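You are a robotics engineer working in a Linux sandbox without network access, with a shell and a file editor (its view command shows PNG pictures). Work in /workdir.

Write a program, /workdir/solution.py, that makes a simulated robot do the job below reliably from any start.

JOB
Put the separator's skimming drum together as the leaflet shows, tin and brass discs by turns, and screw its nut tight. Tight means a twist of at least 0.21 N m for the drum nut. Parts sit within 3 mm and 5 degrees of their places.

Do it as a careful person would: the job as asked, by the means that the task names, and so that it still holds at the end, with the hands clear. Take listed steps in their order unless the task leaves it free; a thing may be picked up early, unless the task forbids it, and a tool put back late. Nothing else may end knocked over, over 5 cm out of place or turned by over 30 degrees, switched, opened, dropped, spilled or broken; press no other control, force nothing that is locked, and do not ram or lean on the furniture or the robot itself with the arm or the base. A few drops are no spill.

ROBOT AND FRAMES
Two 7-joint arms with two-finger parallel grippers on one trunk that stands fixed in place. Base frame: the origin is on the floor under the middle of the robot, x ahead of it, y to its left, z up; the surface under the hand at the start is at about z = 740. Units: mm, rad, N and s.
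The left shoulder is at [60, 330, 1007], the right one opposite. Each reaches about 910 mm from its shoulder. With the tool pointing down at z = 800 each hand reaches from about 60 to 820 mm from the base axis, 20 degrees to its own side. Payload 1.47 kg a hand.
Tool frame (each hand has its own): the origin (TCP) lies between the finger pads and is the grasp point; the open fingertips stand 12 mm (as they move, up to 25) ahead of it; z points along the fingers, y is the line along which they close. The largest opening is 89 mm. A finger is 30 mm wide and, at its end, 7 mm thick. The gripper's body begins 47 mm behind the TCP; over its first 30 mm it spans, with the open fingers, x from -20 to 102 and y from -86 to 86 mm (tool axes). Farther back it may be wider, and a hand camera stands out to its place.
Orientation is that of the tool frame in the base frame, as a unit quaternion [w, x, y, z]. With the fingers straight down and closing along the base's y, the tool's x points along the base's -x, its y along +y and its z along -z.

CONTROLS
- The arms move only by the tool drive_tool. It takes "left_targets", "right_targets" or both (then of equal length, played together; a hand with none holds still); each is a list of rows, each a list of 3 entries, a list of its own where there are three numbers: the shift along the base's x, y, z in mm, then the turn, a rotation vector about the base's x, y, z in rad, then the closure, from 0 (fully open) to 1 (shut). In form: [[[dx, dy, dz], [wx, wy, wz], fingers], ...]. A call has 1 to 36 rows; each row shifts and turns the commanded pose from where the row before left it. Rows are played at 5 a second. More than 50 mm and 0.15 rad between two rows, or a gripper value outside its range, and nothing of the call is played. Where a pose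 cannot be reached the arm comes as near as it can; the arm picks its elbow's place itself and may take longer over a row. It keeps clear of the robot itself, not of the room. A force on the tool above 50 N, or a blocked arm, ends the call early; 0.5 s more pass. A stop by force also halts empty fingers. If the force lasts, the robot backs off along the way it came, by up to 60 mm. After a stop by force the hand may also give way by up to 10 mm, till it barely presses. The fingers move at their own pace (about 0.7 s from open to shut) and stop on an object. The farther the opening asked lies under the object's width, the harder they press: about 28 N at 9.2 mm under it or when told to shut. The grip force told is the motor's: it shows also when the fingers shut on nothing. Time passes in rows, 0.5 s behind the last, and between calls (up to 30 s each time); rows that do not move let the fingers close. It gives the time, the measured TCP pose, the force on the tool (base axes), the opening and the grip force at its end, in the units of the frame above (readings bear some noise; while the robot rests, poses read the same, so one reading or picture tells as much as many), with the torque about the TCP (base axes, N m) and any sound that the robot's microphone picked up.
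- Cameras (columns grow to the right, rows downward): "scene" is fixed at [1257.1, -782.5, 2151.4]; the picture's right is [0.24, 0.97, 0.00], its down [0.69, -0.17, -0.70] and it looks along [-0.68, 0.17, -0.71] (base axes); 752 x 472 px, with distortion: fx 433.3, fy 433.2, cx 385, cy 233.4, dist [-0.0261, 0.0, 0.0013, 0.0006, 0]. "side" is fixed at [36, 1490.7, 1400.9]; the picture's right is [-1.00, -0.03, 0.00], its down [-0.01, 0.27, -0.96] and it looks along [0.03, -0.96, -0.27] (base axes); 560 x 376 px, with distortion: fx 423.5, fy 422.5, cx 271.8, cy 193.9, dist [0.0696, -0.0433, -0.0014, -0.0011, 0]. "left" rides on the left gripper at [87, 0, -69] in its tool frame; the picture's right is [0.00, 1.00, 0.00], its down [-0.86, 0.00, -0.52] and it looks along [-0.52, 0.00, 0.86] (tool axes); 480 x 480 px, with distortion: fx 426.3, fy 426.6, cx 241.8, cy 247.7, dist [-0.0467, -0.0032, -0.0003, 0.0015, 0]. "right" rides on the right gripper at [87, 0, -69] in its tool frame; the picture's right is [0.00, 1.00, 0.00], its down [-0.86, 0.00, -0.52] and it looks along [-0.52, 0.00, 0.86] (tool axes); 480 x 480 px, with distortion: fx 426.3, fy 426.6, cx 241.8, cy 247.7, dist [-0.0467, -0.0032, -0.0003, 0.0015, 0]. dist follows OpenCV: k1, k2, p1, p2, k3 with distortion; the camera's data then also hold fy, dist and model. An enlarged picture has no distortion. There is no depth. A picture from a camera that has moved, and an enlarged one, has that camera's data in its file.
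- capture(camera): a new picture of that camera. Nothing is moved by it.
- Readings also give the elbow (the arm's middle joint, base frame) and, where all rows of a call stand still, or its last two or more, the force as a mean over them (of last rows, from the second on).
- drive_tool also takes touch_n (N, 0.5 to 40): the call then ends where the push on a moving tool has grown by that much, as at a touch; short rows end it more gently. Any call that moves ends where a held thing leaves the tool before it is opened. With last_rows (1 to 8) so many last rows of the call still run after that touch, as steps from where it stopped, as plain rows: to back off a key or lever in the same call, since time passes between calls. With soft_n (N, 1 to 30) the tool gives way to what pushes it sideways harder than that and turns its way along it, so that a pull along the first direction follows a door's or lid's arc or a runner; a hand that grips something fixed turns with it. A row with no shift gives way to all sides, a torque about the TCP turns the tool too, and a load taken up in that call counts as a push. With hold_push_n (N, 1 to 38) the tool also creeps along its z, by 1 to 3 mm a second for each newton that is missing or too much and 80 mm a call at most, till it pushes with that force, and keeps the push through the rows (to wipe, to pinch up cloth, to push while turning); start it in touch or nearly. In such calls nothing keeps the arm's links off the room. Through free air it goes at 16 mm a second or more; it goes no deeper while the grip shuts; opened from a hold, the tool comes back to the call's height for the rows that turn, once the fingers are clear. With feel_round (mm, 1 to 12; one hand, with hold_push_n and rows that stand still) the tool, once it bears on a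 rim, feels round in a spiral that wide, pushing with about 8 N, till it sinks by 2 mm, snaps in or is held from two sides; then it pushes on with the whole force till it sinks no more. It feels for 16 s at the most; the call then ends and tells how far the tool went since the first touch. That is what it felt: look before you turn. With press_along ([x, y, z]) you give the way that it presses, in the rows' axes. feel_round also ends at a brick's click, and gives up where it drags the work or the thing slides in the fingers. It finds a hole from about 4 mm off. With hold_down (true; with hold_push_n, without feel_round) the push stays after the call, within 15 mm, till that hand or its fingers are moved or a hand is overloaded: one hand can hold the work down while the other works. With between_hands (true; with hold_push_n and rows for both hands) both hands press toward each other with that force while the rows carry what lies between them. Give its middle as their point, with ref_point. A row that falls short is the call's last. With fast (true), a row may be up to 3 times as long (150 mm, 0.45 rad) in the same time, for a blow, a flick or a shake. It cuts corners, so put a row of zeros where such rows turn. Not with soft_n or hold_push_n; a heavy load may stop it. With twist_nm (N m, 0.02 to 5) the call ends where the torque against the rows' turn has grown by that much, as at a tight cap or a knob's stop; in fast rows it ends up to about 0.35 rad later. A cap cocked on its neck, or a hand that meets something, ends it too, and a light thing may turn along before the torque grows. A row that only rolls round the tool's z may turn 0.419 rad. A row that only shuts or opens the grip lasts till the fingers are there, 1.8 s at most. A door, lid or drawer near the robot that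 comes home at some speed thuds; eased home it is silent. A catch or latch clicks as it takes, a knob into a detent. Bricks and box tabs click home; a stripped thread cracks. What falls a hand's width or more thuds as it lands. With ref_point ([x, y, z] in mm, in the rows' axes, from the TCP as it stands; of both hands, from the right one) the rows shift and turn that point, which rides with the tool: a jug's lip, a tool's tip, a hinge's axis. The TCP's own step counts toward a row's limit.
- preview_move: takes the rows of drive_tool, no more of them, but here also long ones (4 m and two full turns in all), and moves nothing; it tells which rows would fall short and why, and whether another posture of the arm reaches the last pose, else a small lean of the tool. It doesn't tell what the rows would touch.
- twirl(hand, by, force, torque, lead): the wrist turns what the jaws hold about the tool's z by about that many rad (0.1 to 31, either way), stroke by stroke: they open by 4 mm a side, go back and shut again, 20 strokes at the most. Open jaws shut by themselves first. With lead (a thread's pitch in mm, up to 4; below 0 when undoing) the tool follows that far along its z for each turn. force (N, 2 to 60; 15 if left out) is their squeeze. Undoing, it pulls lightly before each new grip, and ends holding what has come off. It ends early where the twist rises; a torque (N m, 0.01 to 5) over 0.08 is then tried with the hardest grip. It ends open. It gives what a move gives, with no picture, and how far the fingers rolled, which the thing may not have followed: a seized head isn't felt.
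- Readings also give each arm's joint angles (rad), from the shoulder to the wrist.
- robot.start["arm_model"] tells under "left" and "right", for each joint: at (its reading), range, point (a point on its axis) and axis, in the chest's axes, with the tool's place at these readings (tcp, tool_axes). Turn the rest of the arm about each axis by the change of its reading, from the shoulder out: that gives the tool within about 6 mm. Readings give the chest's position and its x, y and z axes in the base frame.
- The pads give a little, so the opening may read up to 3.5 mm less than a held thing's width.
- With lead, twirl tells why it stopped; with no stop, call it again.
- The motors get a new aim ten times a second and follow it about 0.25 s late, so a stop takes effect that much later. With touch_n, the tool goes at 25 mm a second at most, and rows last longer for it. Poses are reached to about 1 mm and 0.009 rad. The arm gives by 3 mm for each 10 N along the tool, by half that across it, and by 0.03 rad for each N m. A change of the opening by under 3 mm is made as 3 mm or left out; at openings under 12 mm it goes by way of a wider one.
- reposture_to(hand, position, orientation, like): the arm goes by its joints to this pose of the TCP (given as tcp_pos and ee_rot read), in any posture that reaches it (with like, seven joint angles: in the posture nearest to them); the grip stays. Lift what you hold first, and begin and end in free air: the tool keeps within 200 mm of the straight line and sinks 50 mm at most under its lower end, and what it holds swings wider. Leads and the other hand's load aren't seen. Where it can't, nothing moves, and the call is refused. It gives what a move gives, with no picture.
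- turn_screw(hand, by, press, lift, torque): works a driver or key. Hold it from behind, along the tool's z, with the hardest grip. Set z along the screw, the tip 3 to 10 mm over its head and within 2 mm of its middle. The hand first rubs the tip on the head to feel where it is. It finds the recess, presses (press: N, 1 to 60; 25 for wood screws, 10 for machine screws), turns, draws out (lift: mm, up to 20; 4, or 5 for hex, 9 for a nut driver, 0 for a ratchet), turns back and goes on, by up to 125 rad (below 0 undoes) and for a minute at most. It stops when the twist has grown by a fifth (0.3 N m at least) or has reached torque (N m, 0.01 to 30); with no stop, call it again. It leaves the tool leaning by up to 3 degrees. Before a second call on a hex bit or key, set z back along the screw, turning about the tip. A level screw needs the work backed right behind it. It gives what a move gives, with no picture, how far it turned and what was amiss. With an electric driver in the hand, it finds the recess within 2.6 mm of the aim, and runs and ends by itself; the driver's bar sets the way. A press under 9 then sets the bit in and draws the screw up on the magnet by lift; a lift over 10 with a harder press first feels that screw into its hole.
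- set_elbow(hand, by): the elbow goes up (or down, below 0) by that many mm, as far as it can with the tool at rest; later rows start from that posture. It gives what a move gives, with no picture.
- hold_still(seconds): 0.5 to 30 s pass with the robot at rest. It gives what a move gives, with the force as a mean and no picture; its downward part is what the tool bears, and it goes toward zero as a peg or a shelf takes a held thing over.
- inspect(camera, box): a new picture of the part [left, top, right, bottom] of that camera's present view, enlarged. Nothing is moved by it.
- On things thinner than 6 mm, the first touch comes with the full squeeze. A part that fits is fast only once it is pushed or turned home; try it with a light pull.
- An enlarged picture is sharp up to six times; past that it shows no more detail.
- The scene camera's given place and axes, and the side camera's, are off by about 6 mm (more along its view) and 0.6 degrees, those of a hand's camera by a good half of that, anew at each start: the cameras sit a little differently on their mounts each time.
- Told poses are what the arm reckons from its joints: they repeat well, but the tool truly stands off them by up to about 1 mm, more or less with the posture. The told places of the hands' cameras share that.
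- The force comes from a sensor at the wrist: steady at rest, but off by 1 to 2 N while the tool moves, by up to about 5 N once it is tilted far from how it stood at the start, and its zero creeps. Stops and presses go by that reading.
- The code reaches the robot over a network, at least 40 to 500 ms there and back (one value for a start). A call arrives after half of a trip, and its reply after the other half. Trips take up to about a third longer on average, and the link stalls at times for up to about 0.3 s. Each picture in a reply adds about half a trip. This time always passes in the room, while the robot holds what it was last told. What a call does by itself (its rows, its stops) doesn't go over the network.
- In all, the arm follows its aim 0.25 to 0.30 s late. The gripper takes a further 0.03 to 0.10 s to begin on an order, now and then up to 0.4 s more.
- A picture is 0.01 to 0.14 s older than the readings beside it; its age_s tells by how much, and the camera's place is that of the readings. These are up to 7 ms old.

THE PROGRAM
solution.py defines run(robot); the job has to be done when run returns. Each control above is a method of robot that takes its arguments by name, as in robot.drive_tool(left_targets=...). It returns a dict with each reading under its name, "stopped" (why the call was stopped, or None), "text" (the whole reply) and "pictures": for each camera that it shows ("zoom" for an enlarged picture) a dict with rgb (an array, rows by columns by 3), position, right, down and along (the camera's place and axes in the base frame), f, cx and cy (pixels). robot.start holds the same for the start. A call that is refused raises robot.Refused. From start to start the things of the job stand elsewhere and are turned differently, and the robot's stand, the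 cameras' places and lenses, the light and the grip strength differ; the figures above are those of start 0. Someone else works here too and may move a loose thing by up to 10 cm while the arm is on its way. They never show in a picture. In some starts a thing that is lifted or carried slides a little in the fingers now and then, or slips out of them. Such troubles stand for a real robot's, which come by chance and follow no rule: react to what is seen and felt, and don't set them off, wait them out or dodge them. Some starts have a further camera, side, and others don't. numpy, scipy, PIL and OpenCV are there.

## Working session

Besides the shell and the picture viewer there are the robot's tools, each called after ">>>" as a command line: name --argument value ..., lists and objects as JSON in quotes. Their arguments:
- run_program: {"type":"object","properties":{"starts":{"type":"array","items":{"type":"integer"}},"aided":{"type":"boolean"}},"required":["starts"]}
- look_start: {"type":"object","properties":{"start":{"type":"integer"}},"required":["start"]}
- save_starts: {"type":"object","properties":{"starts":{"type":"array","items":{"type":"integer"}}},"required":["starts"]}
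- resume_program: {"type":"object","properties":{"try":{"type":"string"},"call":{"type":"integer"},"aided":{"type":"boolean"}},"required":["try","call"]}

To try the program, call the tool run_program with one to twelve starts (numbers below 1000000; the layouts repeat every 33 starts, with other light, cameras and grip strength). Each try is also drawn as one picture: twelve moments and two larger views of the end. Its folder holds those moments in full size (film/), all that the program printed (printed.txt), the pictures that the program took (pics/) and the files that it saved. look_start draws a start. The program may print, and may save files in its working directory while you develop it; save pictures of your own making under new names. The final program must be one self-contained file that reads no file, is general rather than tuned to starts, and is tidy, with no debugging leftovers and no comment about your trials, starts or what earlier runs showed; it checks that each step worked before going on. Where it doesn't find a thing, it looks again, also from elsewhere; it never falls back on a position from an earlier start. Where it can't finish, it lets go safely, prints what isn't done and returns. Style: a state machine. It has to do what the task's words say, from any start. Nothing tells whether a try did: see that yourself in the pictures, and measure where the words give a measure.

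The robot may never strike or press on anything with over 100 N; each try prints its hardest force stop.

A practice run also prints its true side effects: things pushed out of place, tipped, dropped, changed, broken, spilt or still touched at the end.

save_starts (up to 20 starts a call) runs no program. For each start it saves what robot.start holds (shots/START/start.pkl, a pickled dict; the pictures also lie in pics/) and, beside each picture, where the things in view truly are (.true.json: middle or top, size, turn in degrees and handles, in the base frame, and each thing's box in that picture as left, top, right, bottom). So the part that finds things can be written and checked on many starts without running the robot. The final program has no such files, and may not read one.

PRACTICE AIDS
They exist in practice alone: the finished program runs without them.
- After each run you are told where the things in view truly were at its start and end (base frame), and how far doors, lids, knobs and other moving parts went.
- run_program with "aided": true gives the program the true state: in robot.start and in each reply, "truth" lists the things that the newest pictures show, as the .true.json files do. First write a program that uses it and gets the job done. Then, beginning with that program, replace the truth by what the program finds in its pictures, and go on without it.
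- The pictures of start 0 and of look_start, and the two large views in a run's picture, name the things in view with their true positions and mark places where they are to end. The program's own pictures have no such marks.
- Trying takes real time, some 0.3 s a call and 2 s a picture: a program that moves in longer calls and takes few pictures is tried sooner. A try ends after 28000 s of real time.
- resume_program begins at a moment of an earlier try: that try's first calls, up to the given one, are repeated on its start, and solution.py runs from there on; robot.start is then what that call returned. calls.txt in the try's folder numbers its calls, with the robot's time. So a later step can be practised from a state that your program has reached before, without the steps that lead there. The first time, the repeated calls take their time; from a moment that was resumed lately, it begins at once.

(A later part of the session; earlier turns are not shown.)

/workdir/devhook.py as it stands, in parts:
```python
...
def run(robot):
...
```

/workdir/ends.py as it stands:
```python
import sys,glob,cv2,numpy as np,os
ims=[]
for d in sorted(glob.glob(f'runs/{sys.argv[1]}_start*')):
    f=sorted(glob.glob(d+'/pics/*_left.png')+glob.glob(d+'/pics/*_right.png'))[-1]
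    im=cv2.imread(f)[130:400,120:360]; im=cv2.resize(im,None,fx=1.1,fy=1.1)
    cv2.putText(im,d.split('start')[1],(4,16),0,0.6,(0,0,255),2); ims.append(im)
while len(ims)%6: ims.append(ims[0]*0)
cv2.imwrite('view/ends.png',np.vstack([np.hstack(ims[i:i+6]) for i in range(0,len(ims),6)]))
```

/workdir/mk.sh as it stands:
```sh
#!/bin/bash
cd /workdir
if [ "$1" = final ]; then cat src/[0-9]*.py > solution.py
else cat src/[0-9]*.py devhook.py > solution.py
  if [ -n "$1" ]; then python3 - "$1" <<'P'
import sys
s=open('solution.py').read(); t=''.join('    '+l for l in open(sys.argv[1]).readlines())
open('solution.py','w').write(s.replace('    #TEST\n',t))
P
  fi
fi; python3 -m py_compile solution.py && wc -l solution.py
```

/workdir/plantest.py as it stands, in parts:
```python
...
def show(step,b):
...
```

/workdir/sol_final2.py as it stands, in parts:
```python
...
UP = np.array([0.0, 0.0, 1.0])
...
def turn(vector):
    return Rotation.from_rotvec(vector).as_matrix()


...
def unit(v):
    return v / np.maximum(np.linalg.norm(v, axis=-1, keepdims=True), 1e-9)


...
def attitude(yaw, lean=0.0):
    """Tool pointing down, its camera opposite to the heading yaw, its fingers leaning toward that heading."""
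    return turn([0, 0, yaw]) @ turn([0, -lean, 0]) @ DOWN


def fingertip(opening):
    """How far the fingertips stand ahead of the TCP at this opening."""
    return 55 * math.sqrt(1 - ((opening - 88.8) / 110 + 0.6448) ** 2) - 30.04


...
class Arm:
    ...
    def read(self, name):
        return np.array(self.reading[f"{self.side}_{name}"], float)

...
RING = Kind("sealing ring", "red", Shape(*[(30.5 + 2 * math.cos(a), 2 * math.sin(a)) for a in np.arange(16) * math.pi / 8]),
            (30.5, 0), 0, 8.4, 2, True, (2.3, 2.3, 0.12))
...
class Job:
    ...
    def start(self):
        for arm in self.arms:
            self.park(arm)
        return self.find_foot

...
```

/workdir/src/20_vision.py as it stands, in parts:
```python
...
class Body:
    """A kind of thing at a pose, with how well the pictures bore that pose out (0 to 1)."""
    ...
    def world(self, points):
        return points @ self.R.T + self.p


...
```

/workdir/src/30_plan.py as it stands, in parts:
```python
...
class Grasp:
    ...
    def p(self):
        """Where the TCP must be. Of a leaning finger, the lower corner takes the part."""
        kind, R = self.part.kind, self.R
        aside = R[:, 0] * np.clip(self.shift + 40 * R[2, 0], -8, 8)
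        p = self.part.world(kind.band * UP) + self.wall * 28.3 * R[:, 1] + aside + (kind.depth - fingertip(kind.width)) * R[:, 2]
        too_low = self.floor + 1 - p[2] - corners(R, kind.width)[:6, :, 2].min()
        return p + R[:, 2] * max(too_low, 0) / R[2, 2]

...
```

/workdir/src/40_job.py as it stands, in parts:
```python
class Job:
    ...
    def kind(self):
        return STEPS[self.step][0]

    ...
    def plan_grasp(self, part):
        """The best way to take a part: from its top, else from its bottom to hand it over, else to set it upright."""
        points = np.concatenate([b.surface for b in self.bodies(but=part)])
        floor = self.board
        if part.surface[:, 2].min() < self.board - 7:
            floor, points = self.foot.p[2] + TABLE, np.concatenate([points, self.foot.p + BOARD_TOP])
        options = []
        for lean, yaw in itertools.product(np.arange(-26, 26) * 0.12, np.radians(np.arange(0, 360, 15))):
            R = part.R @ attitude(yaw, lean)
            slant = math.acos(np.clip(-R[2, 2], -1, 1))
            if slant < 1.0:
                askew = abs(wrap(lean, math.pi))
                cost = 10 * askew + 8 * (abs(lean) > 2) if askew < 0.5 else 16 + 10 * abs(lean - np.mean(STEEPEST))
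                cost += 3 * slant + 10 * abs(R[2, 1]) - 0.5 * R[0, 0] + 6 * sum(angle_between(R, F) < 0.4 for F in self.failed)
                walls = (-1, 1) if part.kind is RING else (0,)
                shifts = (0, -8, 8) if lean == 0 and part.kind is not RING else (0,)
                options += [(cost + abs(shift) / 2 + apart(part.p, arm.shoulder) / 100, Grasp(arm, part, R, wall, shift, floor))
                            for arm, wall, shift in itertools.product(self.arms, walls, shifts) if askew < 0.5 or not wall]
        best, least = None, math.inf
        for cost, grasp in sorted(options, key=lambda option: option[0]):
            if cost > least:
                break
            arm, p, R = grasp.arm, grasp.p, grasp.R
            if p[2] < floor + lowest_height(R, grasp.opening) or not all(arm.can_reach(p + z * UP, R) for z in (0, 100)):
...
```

View /workdir/view/m.png

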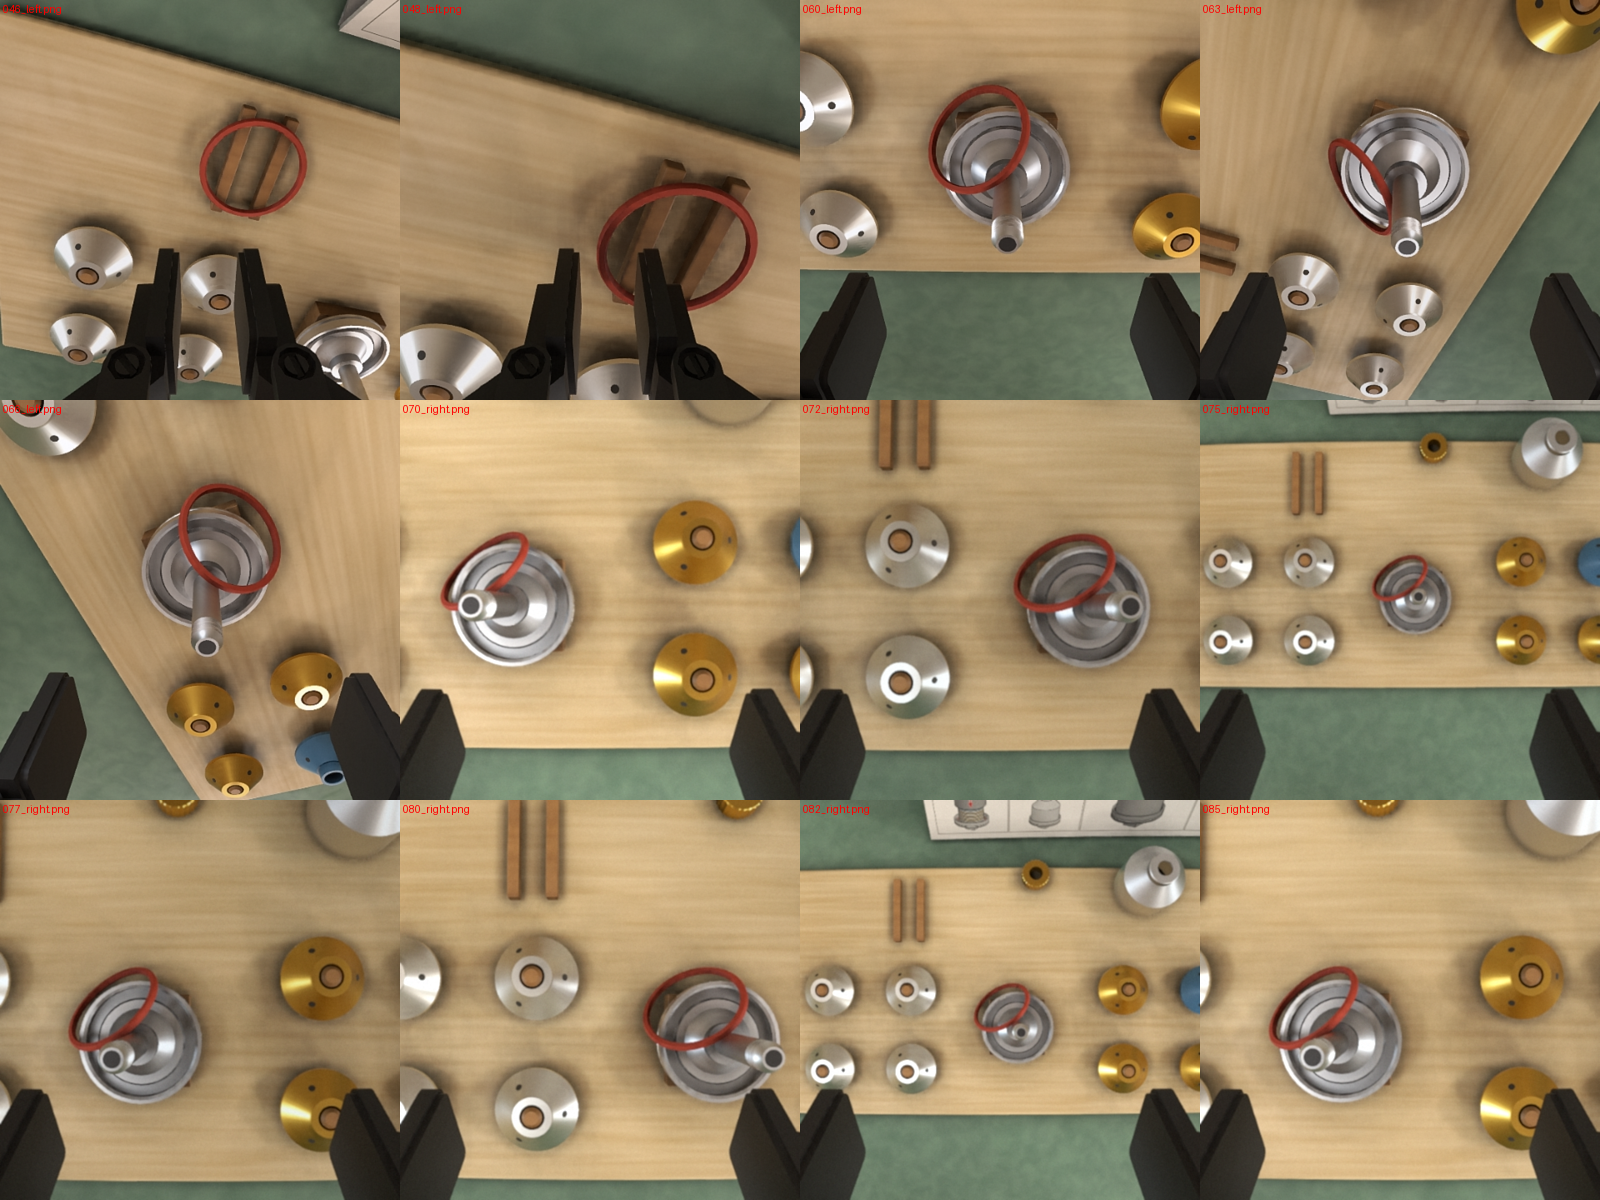

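```bash
cd /workdir && cat devhook.py && cat t_drop3.txt && cat plantest.py && cat dev.py | head -60
```

```text
# ---------------- development hook
import pickle, functools, traceback, random as _random
np.set_printoptions(precision=1,suppress=True,linewidth=200)
_DROPS={}
_LOG=[]; _TXT=[]; _S={'state':'','truth':[],'t':0,'n':0,'quiet':0,'k':0}
def _say(*a): _TXT.append('%4d %6.1f '%(_S['n'],_S['t'])+' '.join(str(x) for x in a))
def _true(b):
    c=[t for t in _S['truth'] or [] if t['name']==b.kind.name]
    if not c: return ''
    t=min(c,key=lambda t:np.linalg.norm(np.array(t['centre'])-b.p))
    return 'err %s (tilt %s yaw %s)'%(b.p-t['centre'],t['tilt'],t['yaw'])
class _Rec:
    def __init__(s,r): s._r=r; s.start=r.start; s.Refused=r.Refused
    def __getattr__(s,k):
        f=getattr(s._r,k)
        def g(**a):
            h=a.get('hand') or ('left' if 'left_targets' in a else 'right')
            d=(_DROPS.get(_S.get('step')) or [None])[0]
            if k=='drive_tool': _S['k']+=1
            if k=='drive_tool' and d and d[0]==_S['state'] and d[1]==_S['k']:
                del _DROPS[_S['step']][0]
                rows=a[h+'_targets']; n=max(1,int(len(rows)*d[2])); c=rows[0][2]; z=[0,0,0]
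                o=f(**{h+'_targets':rows[:n]+[[r[0],r[1],max(0,c-0.3)] for r in rows[n:n+2]]+[[z,z,max(0,c-0.3)]]*3+[[z,z,c]]*3}); o['stopped']='induced drop'
            else: o=f(**a)
            _S['n']+=1; _S['t']=o.get('time_s',_S['t']); _S['last']=o
            if 'truth' in o:
                _S['truth']=o['truth']
                y=[(round(t['centre'][2]),round(t['yaw'])) for t in sorted(o['truth'] or [],key=lambda t:t['centre'][2]) if 'disc' in t['name'] and abs(t['centre'][0]-600)<8]
                if y and y!=_S.get('yaws'): _S['yaws']=y; _say('   yaws',y)
            snd=[v for kk,v in o.items() if 'sound' in kk or 'heard' in kk]
            if k!='capture' and (o['stopped'] or snd or 'out of reach' in o['text'] or 'touch_n' in a or k=='twirl' or _S['state'] in('grip','lift','carry','insert','nudge','set_down','line_up')):
                _say('   ',k,h,o[h+'_tcp_pos'],'F',o[h+'_force'],'w',o[h+'_opening'],'gf',o[h+'_grip_force'],(o['stopped'] or '').replace('the force on the tool changed by as much as was asked','TOUCH')[:90].split('; the')[0].replace('stopped in ',''),snd or '','OOR' if 'out of reach' in o['text'] else '')
            return o
        return g
_look=Arm.look
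def _look2(s):
    v=_look(s); v.n=len(_LOG)
    _LOG.append(dict(tag=_S['state'],step=_S.get('step'),side=s.side,pic=_S['last']['pictures'][s.side],p=s.p,R=s.R,opening=s.opening,mount=s.mount,truth=_S['last'].get('truth'),t=_S['t'],call=_S['n'],fits=[]))
    return v
Arm.look=_look2
def _note(body,b,views,doubt,others,tag=''):
    for v in views: _LOG[v.n]['fits'].append((b.kind.name,body.p.copy(),body.R.copy(),b.p.copy(),b.R.copy(),b.quality,doubt,[(o.kind.name,o.p.copy(),o.R.copy()) for o in others]))
    if _S['state'] not in('survey','find_foot'): _say('  pic'+tag,views[0].n,b.kind.name,b.p,'d',b.p-body.p,'tilt %.1f q %.2f'%(math.degrees(b.tilt),b.quality),views[0].colour(b,others),_true(b))
_fit=fit
def fit(body,views,doubt,others=()):
    b=_fit(body,views,doubt,others)
    if doubt[1]<10 and not _S['quiet']: _note(body,b,views,doubt,others)
    return b
_faw=fit_any_way
def fit_any_way(kind,p,views,others):
    _S['quiet']=1; b=_faw(kind,p,views,others); _S['quiet']=0
    _note(Body(kind,p),b,views,(0,0,0),others,'*%d'%len(views)); return b
_tbd=turned_by_dots
def turned_by_dots(disc,view,others=()):
    b=_tbd(disc,view,others)
    if _S['state'] not in ('survey',): _say('  dots',view.n,None if b is None else round(math.degrees(wrap(math.atan2(b.R[1,0],b.R[0,0])+math.pi/2,2*math.pi/3))-90,1))
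    return b
def run(robot):
    job=Job(_Rec(robot)); state=job.start
    #TEST
    try:
        while state:
            _S['state']=state.__name__; _S['step']=job.step; _S['k']=0
            _say(state.__name__.upper(),job.step,'try',job.tries)
            nxt=state(); n=state.__name__
            if n=='find_foot' and job.foot:
                _say('  foot',job.foot.p,_true(job.foot),[a.mount[0] for a in job.arms])
            if n=='survey':
                _say('  loose',[(b.kind.name[:7],b.p.round().astype(int).tolist(),round(b.quality,2),round(math.degrees(b.tilt))) for b in job.loose],'dots %.1f'%math.degrees(job.dots))
            if n=='choose' and job.grasp and nxt==job.approach:
                g=job.grasp; _say('  grasp',g.arm.side,g.p,'z',(g.R[:,2]*100).round(),'x',(g.R[:,0]*100).round(),g.wall)
            if n=='give_up': print(n,job.step,_S['t'])
            state=nxt
    except Exception:
        _say(traceback.format_exc()); print(traceback.format_exc()[-600:])
    print('step',job.step)
    pickle.dump(_LOG,open('log.pkl','wb')); open('trace.txt','w').write('\n'.join(_TXT)+'\n')
del STEPS[1:9]
_r=_random.Random(round(float(robot.start['left_tcp_pos'][0])*10))
_d=lambda:_r.choice([('carry',1,_r.uniform(.1,.9)),('carry',1,_r.uniform(.1,.9)),('lift',2,_r.uniform(.3,1)),('align',1,_r.uniform(.1,.9))])
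_DROPS.update({1:[_d()],2:[_d(),_d(),_d()]})
def screw():
    job.step+=1; return job.finish
job.screw=screw
from dev import *
class Rb:
    start=pickle.load(open('shots/0/start.pkl','rb'))
j=Job(Rb); j.foot=Body(FOOT,np.array([600,10,800.]))
P=[(555,125),(555,215),(640,125),(640,215),(555,-105),(555,-195),(640,-105),(640,-195)]
j.pegs=[Body(PEG,np.array([*p,769.])) for p in P]; j.rails=[np.array([730,130,762.])]; j.dots=math.radians(30)
def setup(step):
    j.step=step; j.loose=[Body(k,np.array([*p,775.]),turn(j.dots*UP)) for k,p in zip([TIN]*4+[BRASS]*3+[DIVIDER],P) if step<8]+[Body(HOOD,np.array([740,-130,781.]))]*(step<9)+[Body(NUT,np.array([760,20,758.5]))]*(step<10)
def show(step,b):
    setup(step); j.loose=[x for x in j.loose if np.linalg.norm(x.p-b.p)>20]+[b]; t=time.time(); g=j.plan_grasp(b)
    if not g: print(b.kind.name,b.p,'NONE',round(time.time()-t,1)); return
    j.arm=g.arm; j.held=b.relative(g.p,g.R); j.loose.remove(b)
    g.arm.reading=dict(g.arm.reading); g.arm.reading[g.arm.side+'_tcp_pos']=g.p; g.arm.reading[g.arm.side+'_ee_rot']=Rotation.from_matrix(g.R).as_quat()[[3,0,1,2]]
    fp=j.fitting_pose(g.arm,j.held,g.R); s=''
    if fp is None:
        sd=j.plan_set_down(); s='NO SETDOWN' if sd is None else f'set {sd[0].round()} z{sd[1][:,2]} tilt {math.degrees(j.held.carried(*sd).tilt):.0f} drop {j.held.carried(*sd).surface[:,2].min()-752:.0f}'
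    print(b.kind.name[:9],b.p,g.arm.side,g.p.round(1),'z',g.R[:,2],'x',g.R[:,0],g.wall,s,round(time.time()-t,1)); j.held=None
A=lambda *a:np.array(a,float)
show(0,Body(RING,A(730,130,762))); show(0,Body(RING,A(690,20,754)))
show(1,Body(TIN,A(640,125,775),turn(j.dots*UP))); show(1,Body(TIN,A(555,215,775),turn(j.dots*UP)))
show(1,Body(TIN,A(690,40,761))); show(1,Body(TIN,A(690,40,761),DOWN)); show(1,Body(TIN,A(530,10,761),DOWN)); show(1,Body(TIN,A(598,70,770),turn(A(-0.6,0,0))))
show(9,Body(HOOD,A(766,-207,781))); show(9,Body(HOOD,A(700,-20,784.5),turn(A(1.57,0,0)))); show(9,Body(HOOD,A(700,-20,784.5),turn(A(0,1.57,0)))); show(9,Body(HOOD,A(700,-20,784.5),turn(A(0,-1.57,0)))); show(9,Body(HOOD,A(700,-20,781),DOWN))
show(10,Body(NUT,A(775,10,758.5))); show(10,Body(NUT,A(725,10,758.5))); show(10,Body(NUT,A(655,10,758.5))); show(10,Body(NUT,A(700,10,767),turn(A(1.57,0,0))));show(10,Body(NUT,A(795,10,746.5)));show(10,Body(NUT,A(470,10,746.5)))
print()
for p in ((477,13),(484,60),(484,200),(484,-250),(600,306),(700,-286),(796,100)): show(10,Body(NUT,A(*p,746.5)))
show(1,Body(TIN,A(470,40,749))); show(0,Body(RING,A(462,40,742))); show(9,Body(HOOD,A(460,60,772.5),turn(A(1.57,0,0))))
import glob,json,pickle,os,time,sys
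for f in sorted(glob.glob('/workdir/src/[0-9]*.py')): exec(compile(open(f).read(),f,'exec'))
np.set_printoptions(precision=2,suppress=True,linewidth=170)
MOUNT=(np.array([87,0,-70.]),Rotation.from_matrix(np.array([[0,1,0],[-0.856,0,-0.517],[-0.517,0,0.856]]).T).as_matrix())
def mnt(corr): return (MOUNT[0]+MOUNT[1]@corr[:3],MOUNT[1]@turn(corr[3:6]))
def loadpic(f,opening=88.8,corr=np.zeros(6)):
    j=json.load(open(f[:-4]+'.json')); j['rgb']=cv2.imread(f)[:,:,::-1].copy()
    ax=Rotation.from_matrix(np.array([j['right'],j['down'],j['along']]).T).as_matrix()
    R=ax@MOUNT[1].T; return View(j,np.array(j['position'])-R@MOUNT[0],R,opening,mnt(corr))
def mkview(e,corr=None): return View(e['pic'],e['p'],e['R'],float(e['opening']),e.get('mount',MOUNT) if corr is None else mnt(corr))
def draw(v,bodies,others=(),box=None,txt='',size=480):
    if box is None: c=np.array(v.size)/2-0.5; h=v.size[0]/2
    else: c=v.project(box[0]); h=box[1]*v.K[0,0]/np.linalg.norm(box[0]-v.eye)
    z=size/2/h; M=np.array([[z,0,size/2-c[0]*z],[0,z,size/2-c[1]*z]])
    im=cv2.warpAffine(np.clip(v.rgb,0,255).astype(np.uint8)[:,:,::-1].copy(),M,(size,size),flags=cv2.INTER_CUBIC)
    for b in bodies:
        _,px,_=v.edges(b,[o for o in list(others)+list(bodies) if o is not b])
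        for u in px@M[:,:2].T+M[:,2]: cv2.circle(im,tuple(int(t) for t in np.rint(u*16)),16,(255,0,255),-1,cv2.LINE_AA,4)
    cv2.putText(im,txt,(4,16),0,0.5,(0,0,0),3); cv2.putText(im,txt,(4,16),0,0.5,(0,255,255),1)
    return im
def mont(ims,n,name='view/m.png',size=None):
    ims=list(ims)
    if size: ims=[cv2.resize(i,(size,size),interpolation=cv2.INTER_AREA) for i in ims]
    while len(ims)%n: ims.append(np.zeros_like(ims[0]))
    cv2.imwrite(name,np.vstack([np.hstack(ims[i:i+n]) for i in range(0,len(ims),n)]))
```

```bash
cd /workdir && python3 ends.py 045 && python3 - <<'P'
s=open('src/30_plan.py').read()
old="""        p = self.part.world(kind.band * UP) + self.wall * 28.3 * R[:, 1] + aside + (kind.depth - fingertip(kind.width)) * R[:, 2]
"""
new="""        outward = self.wall * unit(np.cross(self.part.axis, np.cross(R[:, 1], self.part.axis)))
        p = self.part.world(kind.band * UP) + 28.3 * outward + aside + (kind.depth - fingertip(kind.width)) * R[:, 2]
"""
assert old in s
open('src/30_plan.py','w').write(s.replace(old,new))
s=open('src/40_job.py').read()
old="""        options = []
        for lean, yaw in itertools.product(np.arange(-26, 26) * 0.12, np.radians(np.arange(0, 360, 15))):
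            R = part.R @ attitude(yaw, lean)
"""
new="""        options = []
        frames = (part.R, np.eye(3)) if part.kind is RING else (part.R,)   # a leaning ring can be pinched from above too
        for frame, lean, yaw in itertools.product(frames, np.arange(-26, 26) * 0.12, np.radians(np.arange(0, 360, 15))):
            R = frame @ attitude(yaw, lean)
"""
assert old in s
s=s.replace(old,new)
old="""                walls = (-1, 1) if part.kind is RING else (0,)
"""
new="""                cost += 16 * (frame is not part.R)
                walls = (-1, 1) if part.kind is RING else (0,)
"""
assert old in s
s=s.replace(old,new)
open('src/40_job.py','w').write(s)
P
cat > pt2.py <<'E'
exec(open('plantest.py').read().split("A=lambda")[0])
A=lambda *a:np.array(a,float)
for b in range(0,360,30):
    u=A(math.cos(math.radians(b)),math.sin(math.radians(b)),0)
    for tilt,r,z in ((55,28.6,779),(70,38,782)):
        show(0,Body(RING,A(600,10,z)+r*u,turn(np.cross(UP,u)*math.radians(tilt))))
E
python3 pt2.py | cut -c1-200
```

```text
sealing r [628.6  10.  779. ] left [620.5 -14.5 813.3] z [ 0.  0. -1.] x [ 0.71 -0.71  0.  ] 1 set [713. 243. 804.] z[ 0.54 -0.46 -0.7 ] tilt 35 drop 0 2.6
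sealing r [638.  10. 782.] left [633.1 -14.3 818.3] z [ 0.  0. -1.] x [ 0.5  -0.87  0.  ] 1 set [717. 258. 815.] z[ 0.4  -0.7  -0.59] tilt 54 drop 0 2.2
sealing r [624.77  24.3  779.  ] left [630.   -1.  813.3] z [ 0.  0. -1.] x [ 0.97 -0.26  0.  ] 1 set [713. 243. 804.] z[ 0.54 -0.46 -0.7 ] tilt 35 drop 0 2.6
sealing r [632.91  29.   782.  ] left [640.8   5.4 818.3] z [ 0.  0. -1.] x [ 0.87 -0.5   0.  ] 1 set [715. 249. 815.] z[ 0.62 -0.52 -0.59] tilt 54 drop 0 2.2
sealing r [614.3   34.77 779.  ] left [635.3  30.2 809.3] z [-0.41 -0.71 -0.57] x [ 0.68  0.18 -0.71] 1  0.5
sealing r [619.    42.91 782.  ] left [601.7  69.6 801.3] z [-0.42 -0.72 -0.56] x [-0.28 -0.48  0.83] 1  0.2
sealing r [600.   38.6 779. ] left [620.5  45.2 809.3] z [-0.   -0.82 -0.57] x [ 0.5   0.5  -0.71] 1  0.6
sealing r [600.  48. 782.] left [628.3  62.5 801.3] z [-0.   -0.83 -0.56] x [-0.   -0.56  0.83] -1  0.2
sealing r [585.7   34.77 779.  ] left [564.7  30.2 809.3] z [ 0.41 -0.71 -0.57] x [ 0.68 -0.18  0.71] 1  0.7
sealing r [581.    42.91 782.  ] left [549.3  41.3 801.3] z [ 0.42 -0.72 -0.56] x [ 0.28 -0.48  0.83] 1  0.2
sealing r [575.23  24.3  779.  ] right [559.3   9.8 809.3] z [ 0.71 -0.41 -0.57] x [0.68 0.18 0.71] 1  0.5
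sealing r [567.09  29.   782.  ] right [568.7  60.7 801.3] z [ 0.72 -0.42 -0.56] x [ 0.48 -0.28  0.83] -1  0.2
sealing r [571.4  10.  779. ] left [564.8  30.5 809.3] z [ 0.82 -0.   -0.57] x [ 0.5  -0.5   0.71] -1  0.7
sealing r [562.  10. 782.] left [547.5  38.3 801.3] z [ 0.83 -0.   -0.56] x [ 0.56 -0.    0.83] -1  0.2
sealing r [575.23  -4.3  779.  ] left [559.3  10.2 809.3] z [ 0.71  0.41 -0.57] x [ 0.68 -0.18  0.71] -1  0.5
sealing r [567.09  -9.   782.  ] left [568.7 -40.7 801.3] z [ 0.72  0.42 -0.56] x [0.48 0.28 0.83] 1  0.2
sealing r [585.7  -14.77 779.  ] right [564.7 -10.2 809.3] z [ 0.41  0.71 -0.57] x [0.68 0.18 0.71] -1  0.8
sealing r [581.   -22.91 782.  ] right [549.3 -21.3 801.3] z [ 0.42  0.72 -0.56] x [0.28 0.48 0.83] -1  0.3
sealing r [600.  -18.6 779. ] right [620.5 -25.2 809.3] z [ 0.    0.82 -0.57] x [ 0.5  -0.5  -0.71] -1  0.6
sealing r [600. -28. 782.] right [628.3 -42.5 801.3] z [ 0.    0.83 -0.56] x [0.   0.56 0.83] 1  0.2
sealing r [614.3  -14.77 779.  ] right [599.8 -30.7 809.3] z [-0.41  0.71 -0.57] x [0.18 0.68 0.71] -1  0.5
sealing r [619.   -22.91 782.  ] right [601.7 -49.6 801.3] z [-0.42  0.72 -0.56] x [-0.28  0.48  0.83] -1  0.2
sealing r [624.77  -4.3  779.  ] right [630.   21.  813.3] z [ 0.  0. -1.] x [0.97 0.26 0.  ] -1 set [ 713. -223.  804.] z[ 0.54  0.46 -0.7 ] tilt 35 drop 0 2.5
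sealing r [632.91  -9.   782.  ] right [640.8  14.6 818.3] z [ 0.  0. -1.] x [0.87 0.5  0.  ] -1 set [ 715. -229.  815.] z[ 0.62  0.52 -0.59] tilt 54 drop 0 2.1
```

View /workdir/view/ends.png

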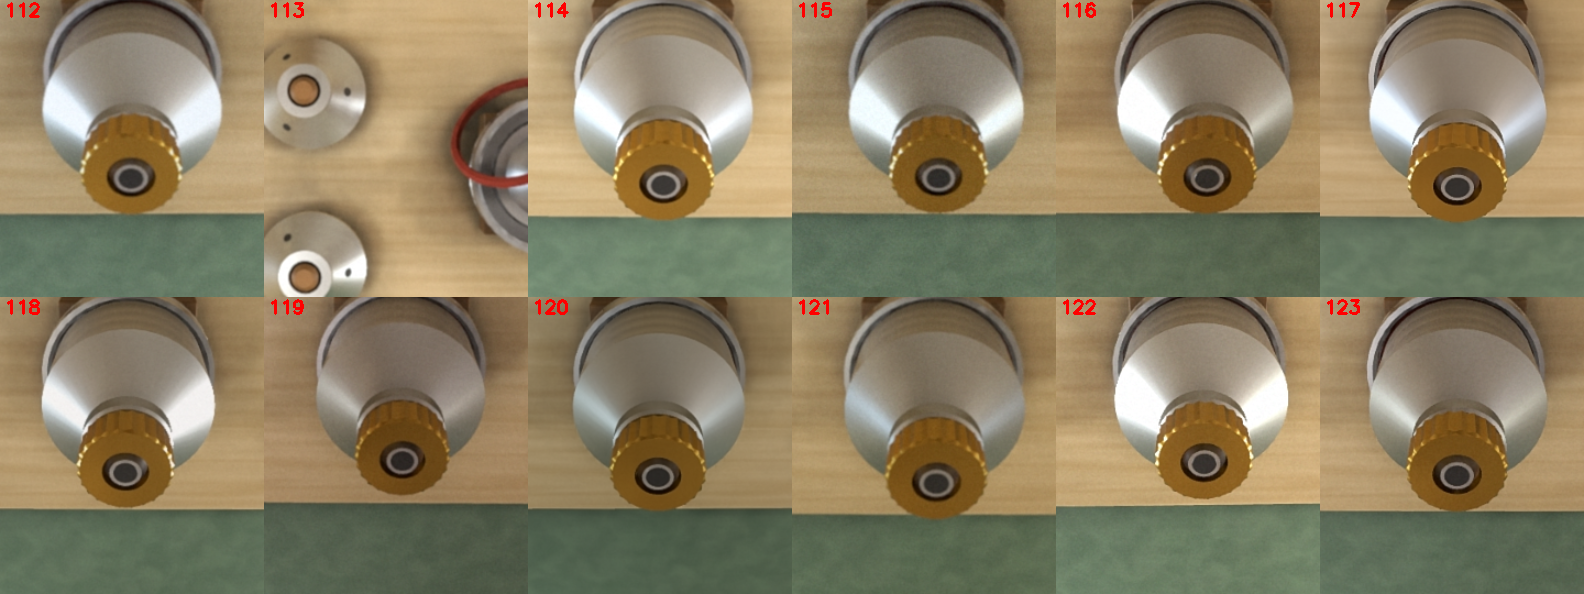

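```bash
cd /workdir && cat > t_ring.txt <<'E'
_ch=job.choose
def choose():
    return job.finish if job.step==2 else _ch()
job.choose=choose
E
./mk.sh t_ring.txt; ls runs | tail -30 | head -20
```

```text
1293 solution.py
036_start111
037_start101
037_start106
038_start101
039_start101
040_start101
041_start60
041_start61
041_start62
042_start60
042_start61
042_start63
042_start64
043_start60
043_start65
044_start60
044_start65
044_start66
045_start112
045_start113
```

>>> resume_program --try "045_start113" --call 47 --aided true

```text
start 113: the program crashed; ended at 90 s after 0 calls; force stops 0; side effects: none; picture: runs/046_start113/film.png
truly, at the start (base frame, mm): sealing ring middle [730.0, 80.0, 762.0], turned -90.0 degrees; tin disc middle [555.0, 75.0, 775.0], turned -90.0 degrees; brass disc middle [555.0, -155.0, 775.0], turned -90.0 degrees; tin disc middle [555.0, 165.0, 775.0], turned -90.0 degrees; brass disc middle [555.0, -245.0, 775.0], turned -90.0 degrees; tin disc middle [640.0, 75.0, 775.0], turned -90.0 degrees; brass disc middle [640.0, -155.0, 775.0], turned -90.0 degrees; tin disc middle [640.0, 165.0, 775.0], turned -90.0 degrees; dividing disc middle [640.0, -245.0, 779.0], turned -90.0 degrees; drum hood middle [757.0, -183.0, 781.0], turned 92.0 degrees; drum nut middle [768.0, -61.0, 758.0], turned -43.0 degrees; drum foot middle [600.0, -40.0, 800.0], turned -90.0 degrees; drying board middle [640.0, -40.0, 763.0], turned -90.0 degrees
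truly, at the end (base frame, mm): sealing ring middle [623.0, -23.0, 779.0], turned -90.0 degrees; tin disc middle [555.0, 75.0, 775.0], turned -90.0 degrees; brass disc middle [555.0, -155.0, 775.0], turned -90.0 degrees; tin disc middle [555.0, 165.0, 775.0], turned -90.0 degrees; brass disc middle [555.0, -245.0, 775.0], turned -90.0 degrees; tin disc middle [640.0, 75.0, 775.0], turned -90.0 degrees; brass disc middle [640.0, -155.0, 775.0], turned -90.0 degrees; tin disc middle [640.0, 165.0, 775.0], turned -90.0 degrees; dividing disc middle [640.0, -245.0, 779.0], turned -90.0 degrees; drum hood middle [757.0, -183.0, 781.0], turned 92.0 degrees; drum nut middle [768.0, -61.0, 758.0], turned -43.0 degrees; drum foot middle [600.0, -40.0, 800.0], turned -90.0 degrees; drying board middle [640.0, -40.0, 763.0], turned -90.0 degrees; skimming drum leaflet middle [916.0, -150.0, 873.0], turned -89.0 degrees
truly, parts that move: work kitchen light switch turns from 0 (shut) to 14 (open) degrees: 14 at the start, 14 to 14 on the way, 14 at the end; shoe brush drawer slides from 0 (shut) to 192 (open) mm: 0 at the start, 0 to 0 on the way, 0 at the end
Traceback (most recent call last):
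  File "solution.py", line 1272, in run
    job=Job(_Rec(robot)); state=job.start
  File "solution.py", line 574, in __init__
    self.arms = [Arm(robot, "left"), Arm(robot, "right")]
                                     ~~~^^^^^^^^^^^^^^^^
  File "solution.py", line 93, in __init__
    camera = robot.start["pictures"][side]
             ~~~~~~~~~~~~~~~~~~~~~~~^^^^^^
KeyError: 'right'
```

```bash
cd /workdir && python3 - <<'P'
s=open('devhook.py').read()
s=s.replace("""def run(robot):
    job=Job""","""def run(robot):
    for side in ('left','right'):
        if side not in robot.start['pictures']: robot.start['pictures'][side]=robot.capture(camera=side)['pictures'][side]
    job=Job""")
open('devhook.py','w').write(s)
P
./mk.sh t_ring.txt
```

```text
1295 solution.py
```

>>> resume_program --try "045_start113" --call 47 --aided true

```text
start 113: the program ran to its end; ended at 335 s after 141 calls; force stops 0; side effects: none; picture: runs/047_start113/film.png
truly, at the start (base frame, mm): sealing ring middle [730.0, 80.0, 762.0], turned -90.0 degrees; tin disc middle [555.0, 75.0, 775.0], turned -90.0 degrees; brass disc middle [555.0, -155.0, 775.0], turned -90.0 degrees; tin disc middle [555.0, 165.0, 775.0], turned -90.0 degrees; brass disc middle [555.0, -245.0, 775.0], turned -90.0 degrees; tin disc middle [640.0, 75.0, 775.0], turned -90.0 degrees; brass disc middle [640.0, -155.0, 775.0], turned -90.0 degrees; tin disc middle [640.0, 165.0, 775.0], turned -90.0 degrees; dividing disc middle [640.0, -245.0, 779.0], turned -90.0 degrees; drum hood middle [757.0, -183.0, 781.0], turned 92.0 degrees; drum nut middle [768.0, -61.0, 758.0], turned -43.0 degrees; drum foot middle [600.0, -40.0, 800.0], turned -90.0 degrees; drying board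 middle [640.0, -40.0, 763.0], turned -90.0 degrees
truly, at the end (base frame, mm): sealing ring middle [600.0, -41.0, 774.0], turned -123.0 degrees; tin disc middle [555.0, 75.0, 775.0], turned -90.0 degrees; brass disc middle [555.0, -155.0, 775.0], turned -90.0 degrees; tin disc middle [555.0, 165.0, 775.0], turned -90.0 degrees; brass disc middle [555.0, -245.0, 775.0], turned -90.0 degrees; tin disc middle [600.0, -41.0, 786.0], turned -90.0 degrees; brass disc middle [640.0, -155.0, 775.0], turned -90.0 degrees; tin disc middle [640.0, 165.0, 775.0], turned -90.0 degrees; dividing disc middle [640.0, -245.0, 779.0], turned -90.0 degrees; drum hood middle [757.0, -183.0, 781.0], turned 92.0 degrees; drum nut middle [768.0, -61.0, 758.0], turned -43.0 degrees; key dish middle [765.0, 690.0, 856.0], turned -77.0 degrees; drum foot middle [600.0, -40.0, 800.0], turned -90.0 degrees; shoe brush drawer middle [709.0, 705.0, 739.0], slid to 0.0 (shut 0.0, open 192.0); drying board middle [640.0, -40.0, 763.0], turned -90.0 degrees
truly, parts that move: shoe brush drawer slides from 0 (shut) to 192 (open) mm: 0 at the start, 0 to 0 on the way, 0 at the end
step 2
```

```bash
cd /workdir && sed -n '/SURVEY/,/CHOOSE 1 try 0/p' runs/047_start113/trace.txt | grep -v yaws | cut -c1-165 | head -100
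```

```text
  27  143.8 SURVEY 0 try 0
  32  153.9   loose [('tin dis', [555, 76, 774], 0.93, 0), ('brass d', [554, -156, 774], 0.92, 0), ('brass d', [554, -246, 774], 0.92, 1), ('tin dis', [555, 166, 773
  32  153.9 CHOOSE 0 try 0
  32  153.9 SEARCH 0 try 1
  35  161.3   pic*1 11 sealing ring [622.  -22.8 775.5] d [-3.7  1.   8.7] tilt 52.7 q 0.99 red err [ 0.  -0.8 -3.5] (tilt 52 yaw -91.0)
  35  161.3   pic*1 11 sealing ring [725.9  76.4 766.9] d [0. 0. 0.] tilt 0.0 q 0.00 grey err [103.9  98.4 -12.1] (tilt 52 yaw -91.0)
  39  167.6   pic*2 12 sealing ring [622.  -22.8 778.6] d [ 0.  -0.   3.1] tilt 52.8 q 0.94 red err [ 0.  -0.8 -0.4] (tilt 52 yaw -91.0)
  39  167.6 CHOOSE 0 try 1
  39  167.6   grasp right [629.  -47.7 815.3] z [ 12.  -3. -99.] x [ 96. -26.  12.] 1
  39  167.6 APPROACH 0 try 2
  42  175.1   pic 14 sealing ring [621.6 -22.4 777.8] d [-0.5  0.5 -0.9] tilt 52.2 q 0.88 red err [-0.4 -0.4 -1.2] (tilt 52 yaw -91.0)
  44  176.9   pic 15 sealing ring [621.8 -22.3 778. ] d [0.2 0.1 0.2] tilt 52.3 q 0.91 red err [-0.2 -0.3 -1. ] (tilt 52 yaw -91.0)
  44  176.9 GRIP 0 try 2
  45  179.0     drive_tool right [628.9, -47.6, 842.2] F [0.0, -0.1, 0.4] w 20.5 gf 0.0   
  46  180.6     drive_tool right [628.1, -47.2, 819.5] F [0.2, -0.1, 0.5] w 20.5 gf 0.0   
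  47  183.1     drive_tool right [629.0, -47.0, 810.5] F [0.0, -0.1, 0.5] w 20.5 gf 0.0   
  48  184.8     drive_tool right [629.1, -46.8, 811.6] F [-0.1, -0.1, 0.3] w 7.1 gf 28.0   
  48  184.8 LIFT 0 try 2
  49  186.0     drive_tool right [629.3, -47.4, 842.2] F [0.1, -0.3, 0.3] w 7.1 gf 27.7   
  50  187.5     drive_tool right [629.0, -47.4, 918.1] F [0.1, -0.2, 0.1] w 7.1 gf 27.9   
  50  187.5 CARRY 0 try 2
  50  187.5 SET_DOWN 0 try 2
  51  188.6     drive_tool right [629.2, -47.0, 926.3] F [0.1, -0.6, 0.1] w 7.1 gf 27.8   
  52  190.3     drive_tool right [722.9, 32.4, 927.9] F [-0.7, 0.1, 1.2] w 7.1 gf 28.3   
  53  192.0     drive_tool right [721.9, 33.5, 831.7] F [-0.7, 0.0, 1.1] w 7.1 gf 27.6   
  54  194.6     drive_tool right [722.7, 32.9, 808.9] F [-0.4, 0.0, 1.5] w 7.1 gf 27.7 row 10 (right hand): TOUCH  
  55  196.2     drive_tool right [722.7, 32.9, 808.9] F [-0.7, 0.0, 1.1] w 14.0 gf 0.0   
  56  197.9     drive_tool right [722.3, 32.8, 895.3] F [-0.6, -0.1, 1.2] w 14.0 gf 0.1   
  56  197.9 CHOOSE 0 try 2
  56  197.9 SEARCH 0 try 3
  59  204.2   pic*1 16 sealing ring [738.7  51.6 756.8] d [  3.7 -21.4 -10. ] tilt 13.1 q 0.99 red err [ 0.7  0.6 -3.2] (tilt 10 yaw -120.0)
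  66  214.5   pic*2 17 sealing ring [738.4  51.5 758.5] d [-0.2 -0.2  1.7] tilt 11.3 q 0.93 red err [ 0.4  0.5 -1.5] (tilt 10 yaw -120.0)
  66  214.5 CHOOSE 0 try 3
  66  214.5   grasp left [710.2  50.7 781.3] z [  -0.   -4. -100.] x [   0. -100.    4.] 1
  66  214.5 APPROACH 0 try 4
  70  222.0   pic 19 sealing ring [738.5  51.8 758. ] d [ 0.   0.3 -0.5] tilt 9.9 q 0.96 red err [ 0.5  0.8 -2. ] (tilt 10 yaw -120.0)
  72  223.8   pic 20 sealing ring [738.4  51.6 758.7] d [-0.  -0.1  0.7] tilt 9.9 q 0.95 red err [ 0.4  0.6 -1.3] (tilt 10 yaw -120.0)
  72  223.8 GRIP 0 try 4
  73  225.3     drive_tool left [710.6, 51.4, 803.8] F [-1.0, -0.2, 0.2] w 20.0 gf 0.0   
  74  226.7     drive_tool left [709.9, 49.9, 786.5] F [-0.9, -0.2, 0.2] w 20.0 gf 0.0   
  75  228.1     drive_tool left [710.2, 49.9, 786.1] F [-1.2, -0.3, 0.6] w 20.5 gf 0.1 row 4 (left hand): TOUCH  
  76  229.2     drive_tool left [710.2, 49.3, 826.1] F [-0.9, -0.4, 0.1] w 20.0 gf 0.0   
  76  229.2 CHOOSE 0 try 4
  76  229.2   grasp left [710.   50.4 781.5] z [   0.   -7. -100.] x [ -0. 100.  -7.] -1
  76  229.2 APPROACH 0 try 5
  79  236.3   pic 21 sealing ring [738.4  49.5 757.7] d [-0.  -2.1 -1. ] tilt 10.0 q 0.89 red err [ 0.4 -1.5 -2.3] (tilt 10 yaw -120.0)
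  81  238.4   pic 22 sealing ring [738.8  50.  758.1] d [0.4 0.4 0.4] tilt 10.0 q 0.78 red err [ 0.8 -1.  -1.9] (tilt 10 yaw -120.0)
  81  238.4 GRIP 0 try 5
  82  239.8     drive_tool left [710.1, 48.6, 803.1] F [-0.7, -0.3, 0.1] w 20.0 gf 0.0   
  83  241.1     drive_tool left [710.5, 48.2, 785.9] F [-0.6, -0.4, -0.1] w 20.0 gf 0.1   
  84  244.0     drive_tool left [711.1, 48.6, 778.4] F [-0.8, -1.4, 0.8] w 20.0 gf 0.0 row 9 (left hand): TOUCH  
  85  245.9     drive_tool left [711.1, 48.8, 778.5] F [0.6, -2.8, 0.3] w 7.6 gf 28.3   
  85  245.9 LIFT 0 try 5
  86  247.0     drive_tool left [710.8, 49.8, 808.7] F [-0.7, -0.3, 0.0] w 7.6 gf 27.7   
  87  248.5     drive_tool left [710.3, 49.3, 887.5] F [-0.7, -0.5, 0.0] w 7.6 gf 28.2   
  87  248.5 CARRY 0 try 5
  88  251.1     drive_tool left [572.7, -77.0, 883.5] F [-0.5, -0.7, 0.0] w 7.6 gf 27.8   
  89  251.1   pic 23 sealing ring [600.7 -81.3 866.2] d [ 0.2 -1.8  2.8] tilt 2.7 q 0.76 red err [-0.3 -0.3  0.2] (tilt 4 yaw -124.0)
  89  251.1   pic 23 drum foot [599.6 -41.4 799.2] d [-0.7 -1.4 -0.7] tilt 0.0 q 0.87 grey err [ 0.6 -1.4 -0.8] (tilt 0 yaw -90.0)
  89  251.1 ALIGN 0 try 5
  91  253.2   pic 24 sealing ring [599.3 -41.7 854.5] d [-0.  0. -0.] tilt 0.1 q 0.80 red err [-0.7  0.3  0.5] (tilt 1 yaw -124.0)
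  91  253.2 INSERT 0 try 5
  92  256.4     drive_tool left [572.2, -38.3, 836.0] F [-0.8, -0.5, 0.1] w 7.6 gf 27.7   
  92  256.4 RELEASE 0 try 5
  94  259.3 CHECK 0 try 5
  96  262.8   pic 25 drum foot [599.8 -40.5 799. ] d [ 0.2  1.  -0.2] tilt 0.0 q 0.76 grey err [-0.2 -0.5 -1. ] (tilt 0 yaw -90.0)
  96  262.8   pic 25 sealing ring [596.8 -41.3 777.1] d [-3.1 -0.9  3.8] tilt 3.9 q 0.90 red err [-1.2 -0.3 -1.9] (tilt 4 yaw -123.0)
  98  266.1   pic 26 drum foot [600.4 -40.  798.9] d [ 0.6  0.4 -0.1] tilt 0.0 q 0.82 grey err [ 0.4 -0.  -1.1] (tilt 0 yaw -90.0)
  98  266.1   pic 25 sealing ring [597.7 -41.2 778.9] d [-2.7 -1.1  5.7] tilt 1.8 q 0.79 red err [-0.3 -0.2 -0.1] (tilt 4 yaw -123.0)
 100  271.3   pic 27 drum foot [600.1 -41.2 799. ] d [-0.3 -1.2  0.1] tilt 0.0 q 0.78 grey err [ 0.1 -1.2 -1. ] (tilt 0 yaw -90.0)
 100  271.3   pic 25 sealing ring [597.7 -41.4 779. ] d [-2.4 -0.2  5.7] tilt 1.9 q 0.80 red err [-0.3 -0.4  0. ] (tilt 4 yaw -123.0)
 100  271.3 NUDGE 0 try 5
 101  274.3     drive_tool left [546.0, -46.0, 891.4] F [-0.4, -0.1, 0.1] w 0.0 gf 22.7   
 102  275.9     drive_tool left [545.0, -46.8, 828.2] F [-0.4, -0.2, 0.1] w 0.0 gf 22.2   
 103  277.8     drive_tool left [545.3, -46.3, 803.2] F [-0.7, -0.2, 0.1] w 0.0 gf 23.0   
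 104  279.6     drive_tool left [548.5, -46.3, 803.5] F [-1.3, -0.6, 0.3] w 0.0 gf 22.6 row 5 (left hand): TOUCH  
 105  280.5     drive_tool left [546.1, -45.7, 803.6] F [-0.6, -0.2, 0.2] w 0.0 gf 22.9   
 106  282.0     drive_tool left [545.0, -45.7, 890.2] F [-0.6, -0.1, -0.5] w 0.0 gf 22.6   
 106  282.0 CHECK 0 try 6
 108  283.6   pic 28 drum foot [599.9 -40.6 799.1] d [-0.2  0.6  0.1] tilt 0.0 q 0.76 grey err [-0.1 -0.6 -0.9] (tilt 0 yaw -90.0)
 108  283.6   pic 28 sealing ring [597.2 -41.4 777. ] d [-2.7 -0.8  3.6] tilt 3.5 q 0.90 red err [-0.8 -0.4 -2. ] (tilt 4 yaw -123.0)
 110  286.9   pic 29 drum foot [600.2 -40.1 798.8] d [ 0.3  0.4 -0.3] tilt 0.0 q 0.82 grey err [ 0.2 -0.1 -1.2] (tilt 0 yaw -90.0)
 110  286.9   pic 28 sealing ring [597.9 -41.3 778.6] d [-2.2 -1.1  5.4] tilt 2.2 q 0.82 red err [-0.1 -0.3 -0.4] (tilt 4 yaw -123.0)
 112  292.1   pic 30 drum foot [600.2 -41.3 798.9] d [ 0.1 -1.2  0.1] tilt 0.0 q 0.80 grey err [ 0.2 -1.3 -1.1] (tilt 0 yaw -90.0)
 112  292.1   pic 28 sealing ring [598.  -41.4 778.9] d [-2.2 -0.1  5.6] tilt 1.8 q 0.82 red err [ 0.  -0.4 -0.1] (tilt 4 yaw -123.0)
 112  292.1 NUDGE 0 try 6
 113  295.0     drive_tool left [545.8, -42.8, 890.9] F [-0.2, -0.3, 0.1] w 0.0 gf 18.8   
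 114  296.6     drive_tool left [545.9, -44.2, 828.7] F [-0.6, -0.2, 0.1] w 0.0 gf 19.5   
 115  298.5     drive_tool left [545.4, -43.7, 803.7] F [-0.6, -0.1, 0.0] w 0.0 gf 18.8   
 116  300.6     drive_tool left [552.7, -42.7, 804.1] F [-0.6, -0.1, 0.1] w 0.0 gf 19.9   
 117  301.5     drive_tool left [544.6, -43.9, 803.9] F [-0.4, -0.1, 0.0] w 0.0 gf 19.3   
 118  303.0     drive_tool left [544.7, -43.4, 890.1] F [-0.2, -0.1, -0.4] w 0.0 gf 19.2   
 118  303.0 CHECK 0 try 7
 120  304.6   pic 31 drum foot [600.  -40.4 798.7] d [-0.3  0.9 -0.2] tilt 0.0 q 0.80 grey err [-0.  -0.4 -1.3] (tilt 0 yaw -90.0)
 120  304.6   pic 31 sealing ring [598.6 -41.1 773.9] d [-1.3 -0.7  0.9] tilt 2.2 q 0.65 red err [-1.4 -0.1 -0.1] (tilt 0 yaw -123.0)
 120  304.6 CHOOSE 1 try 0
```

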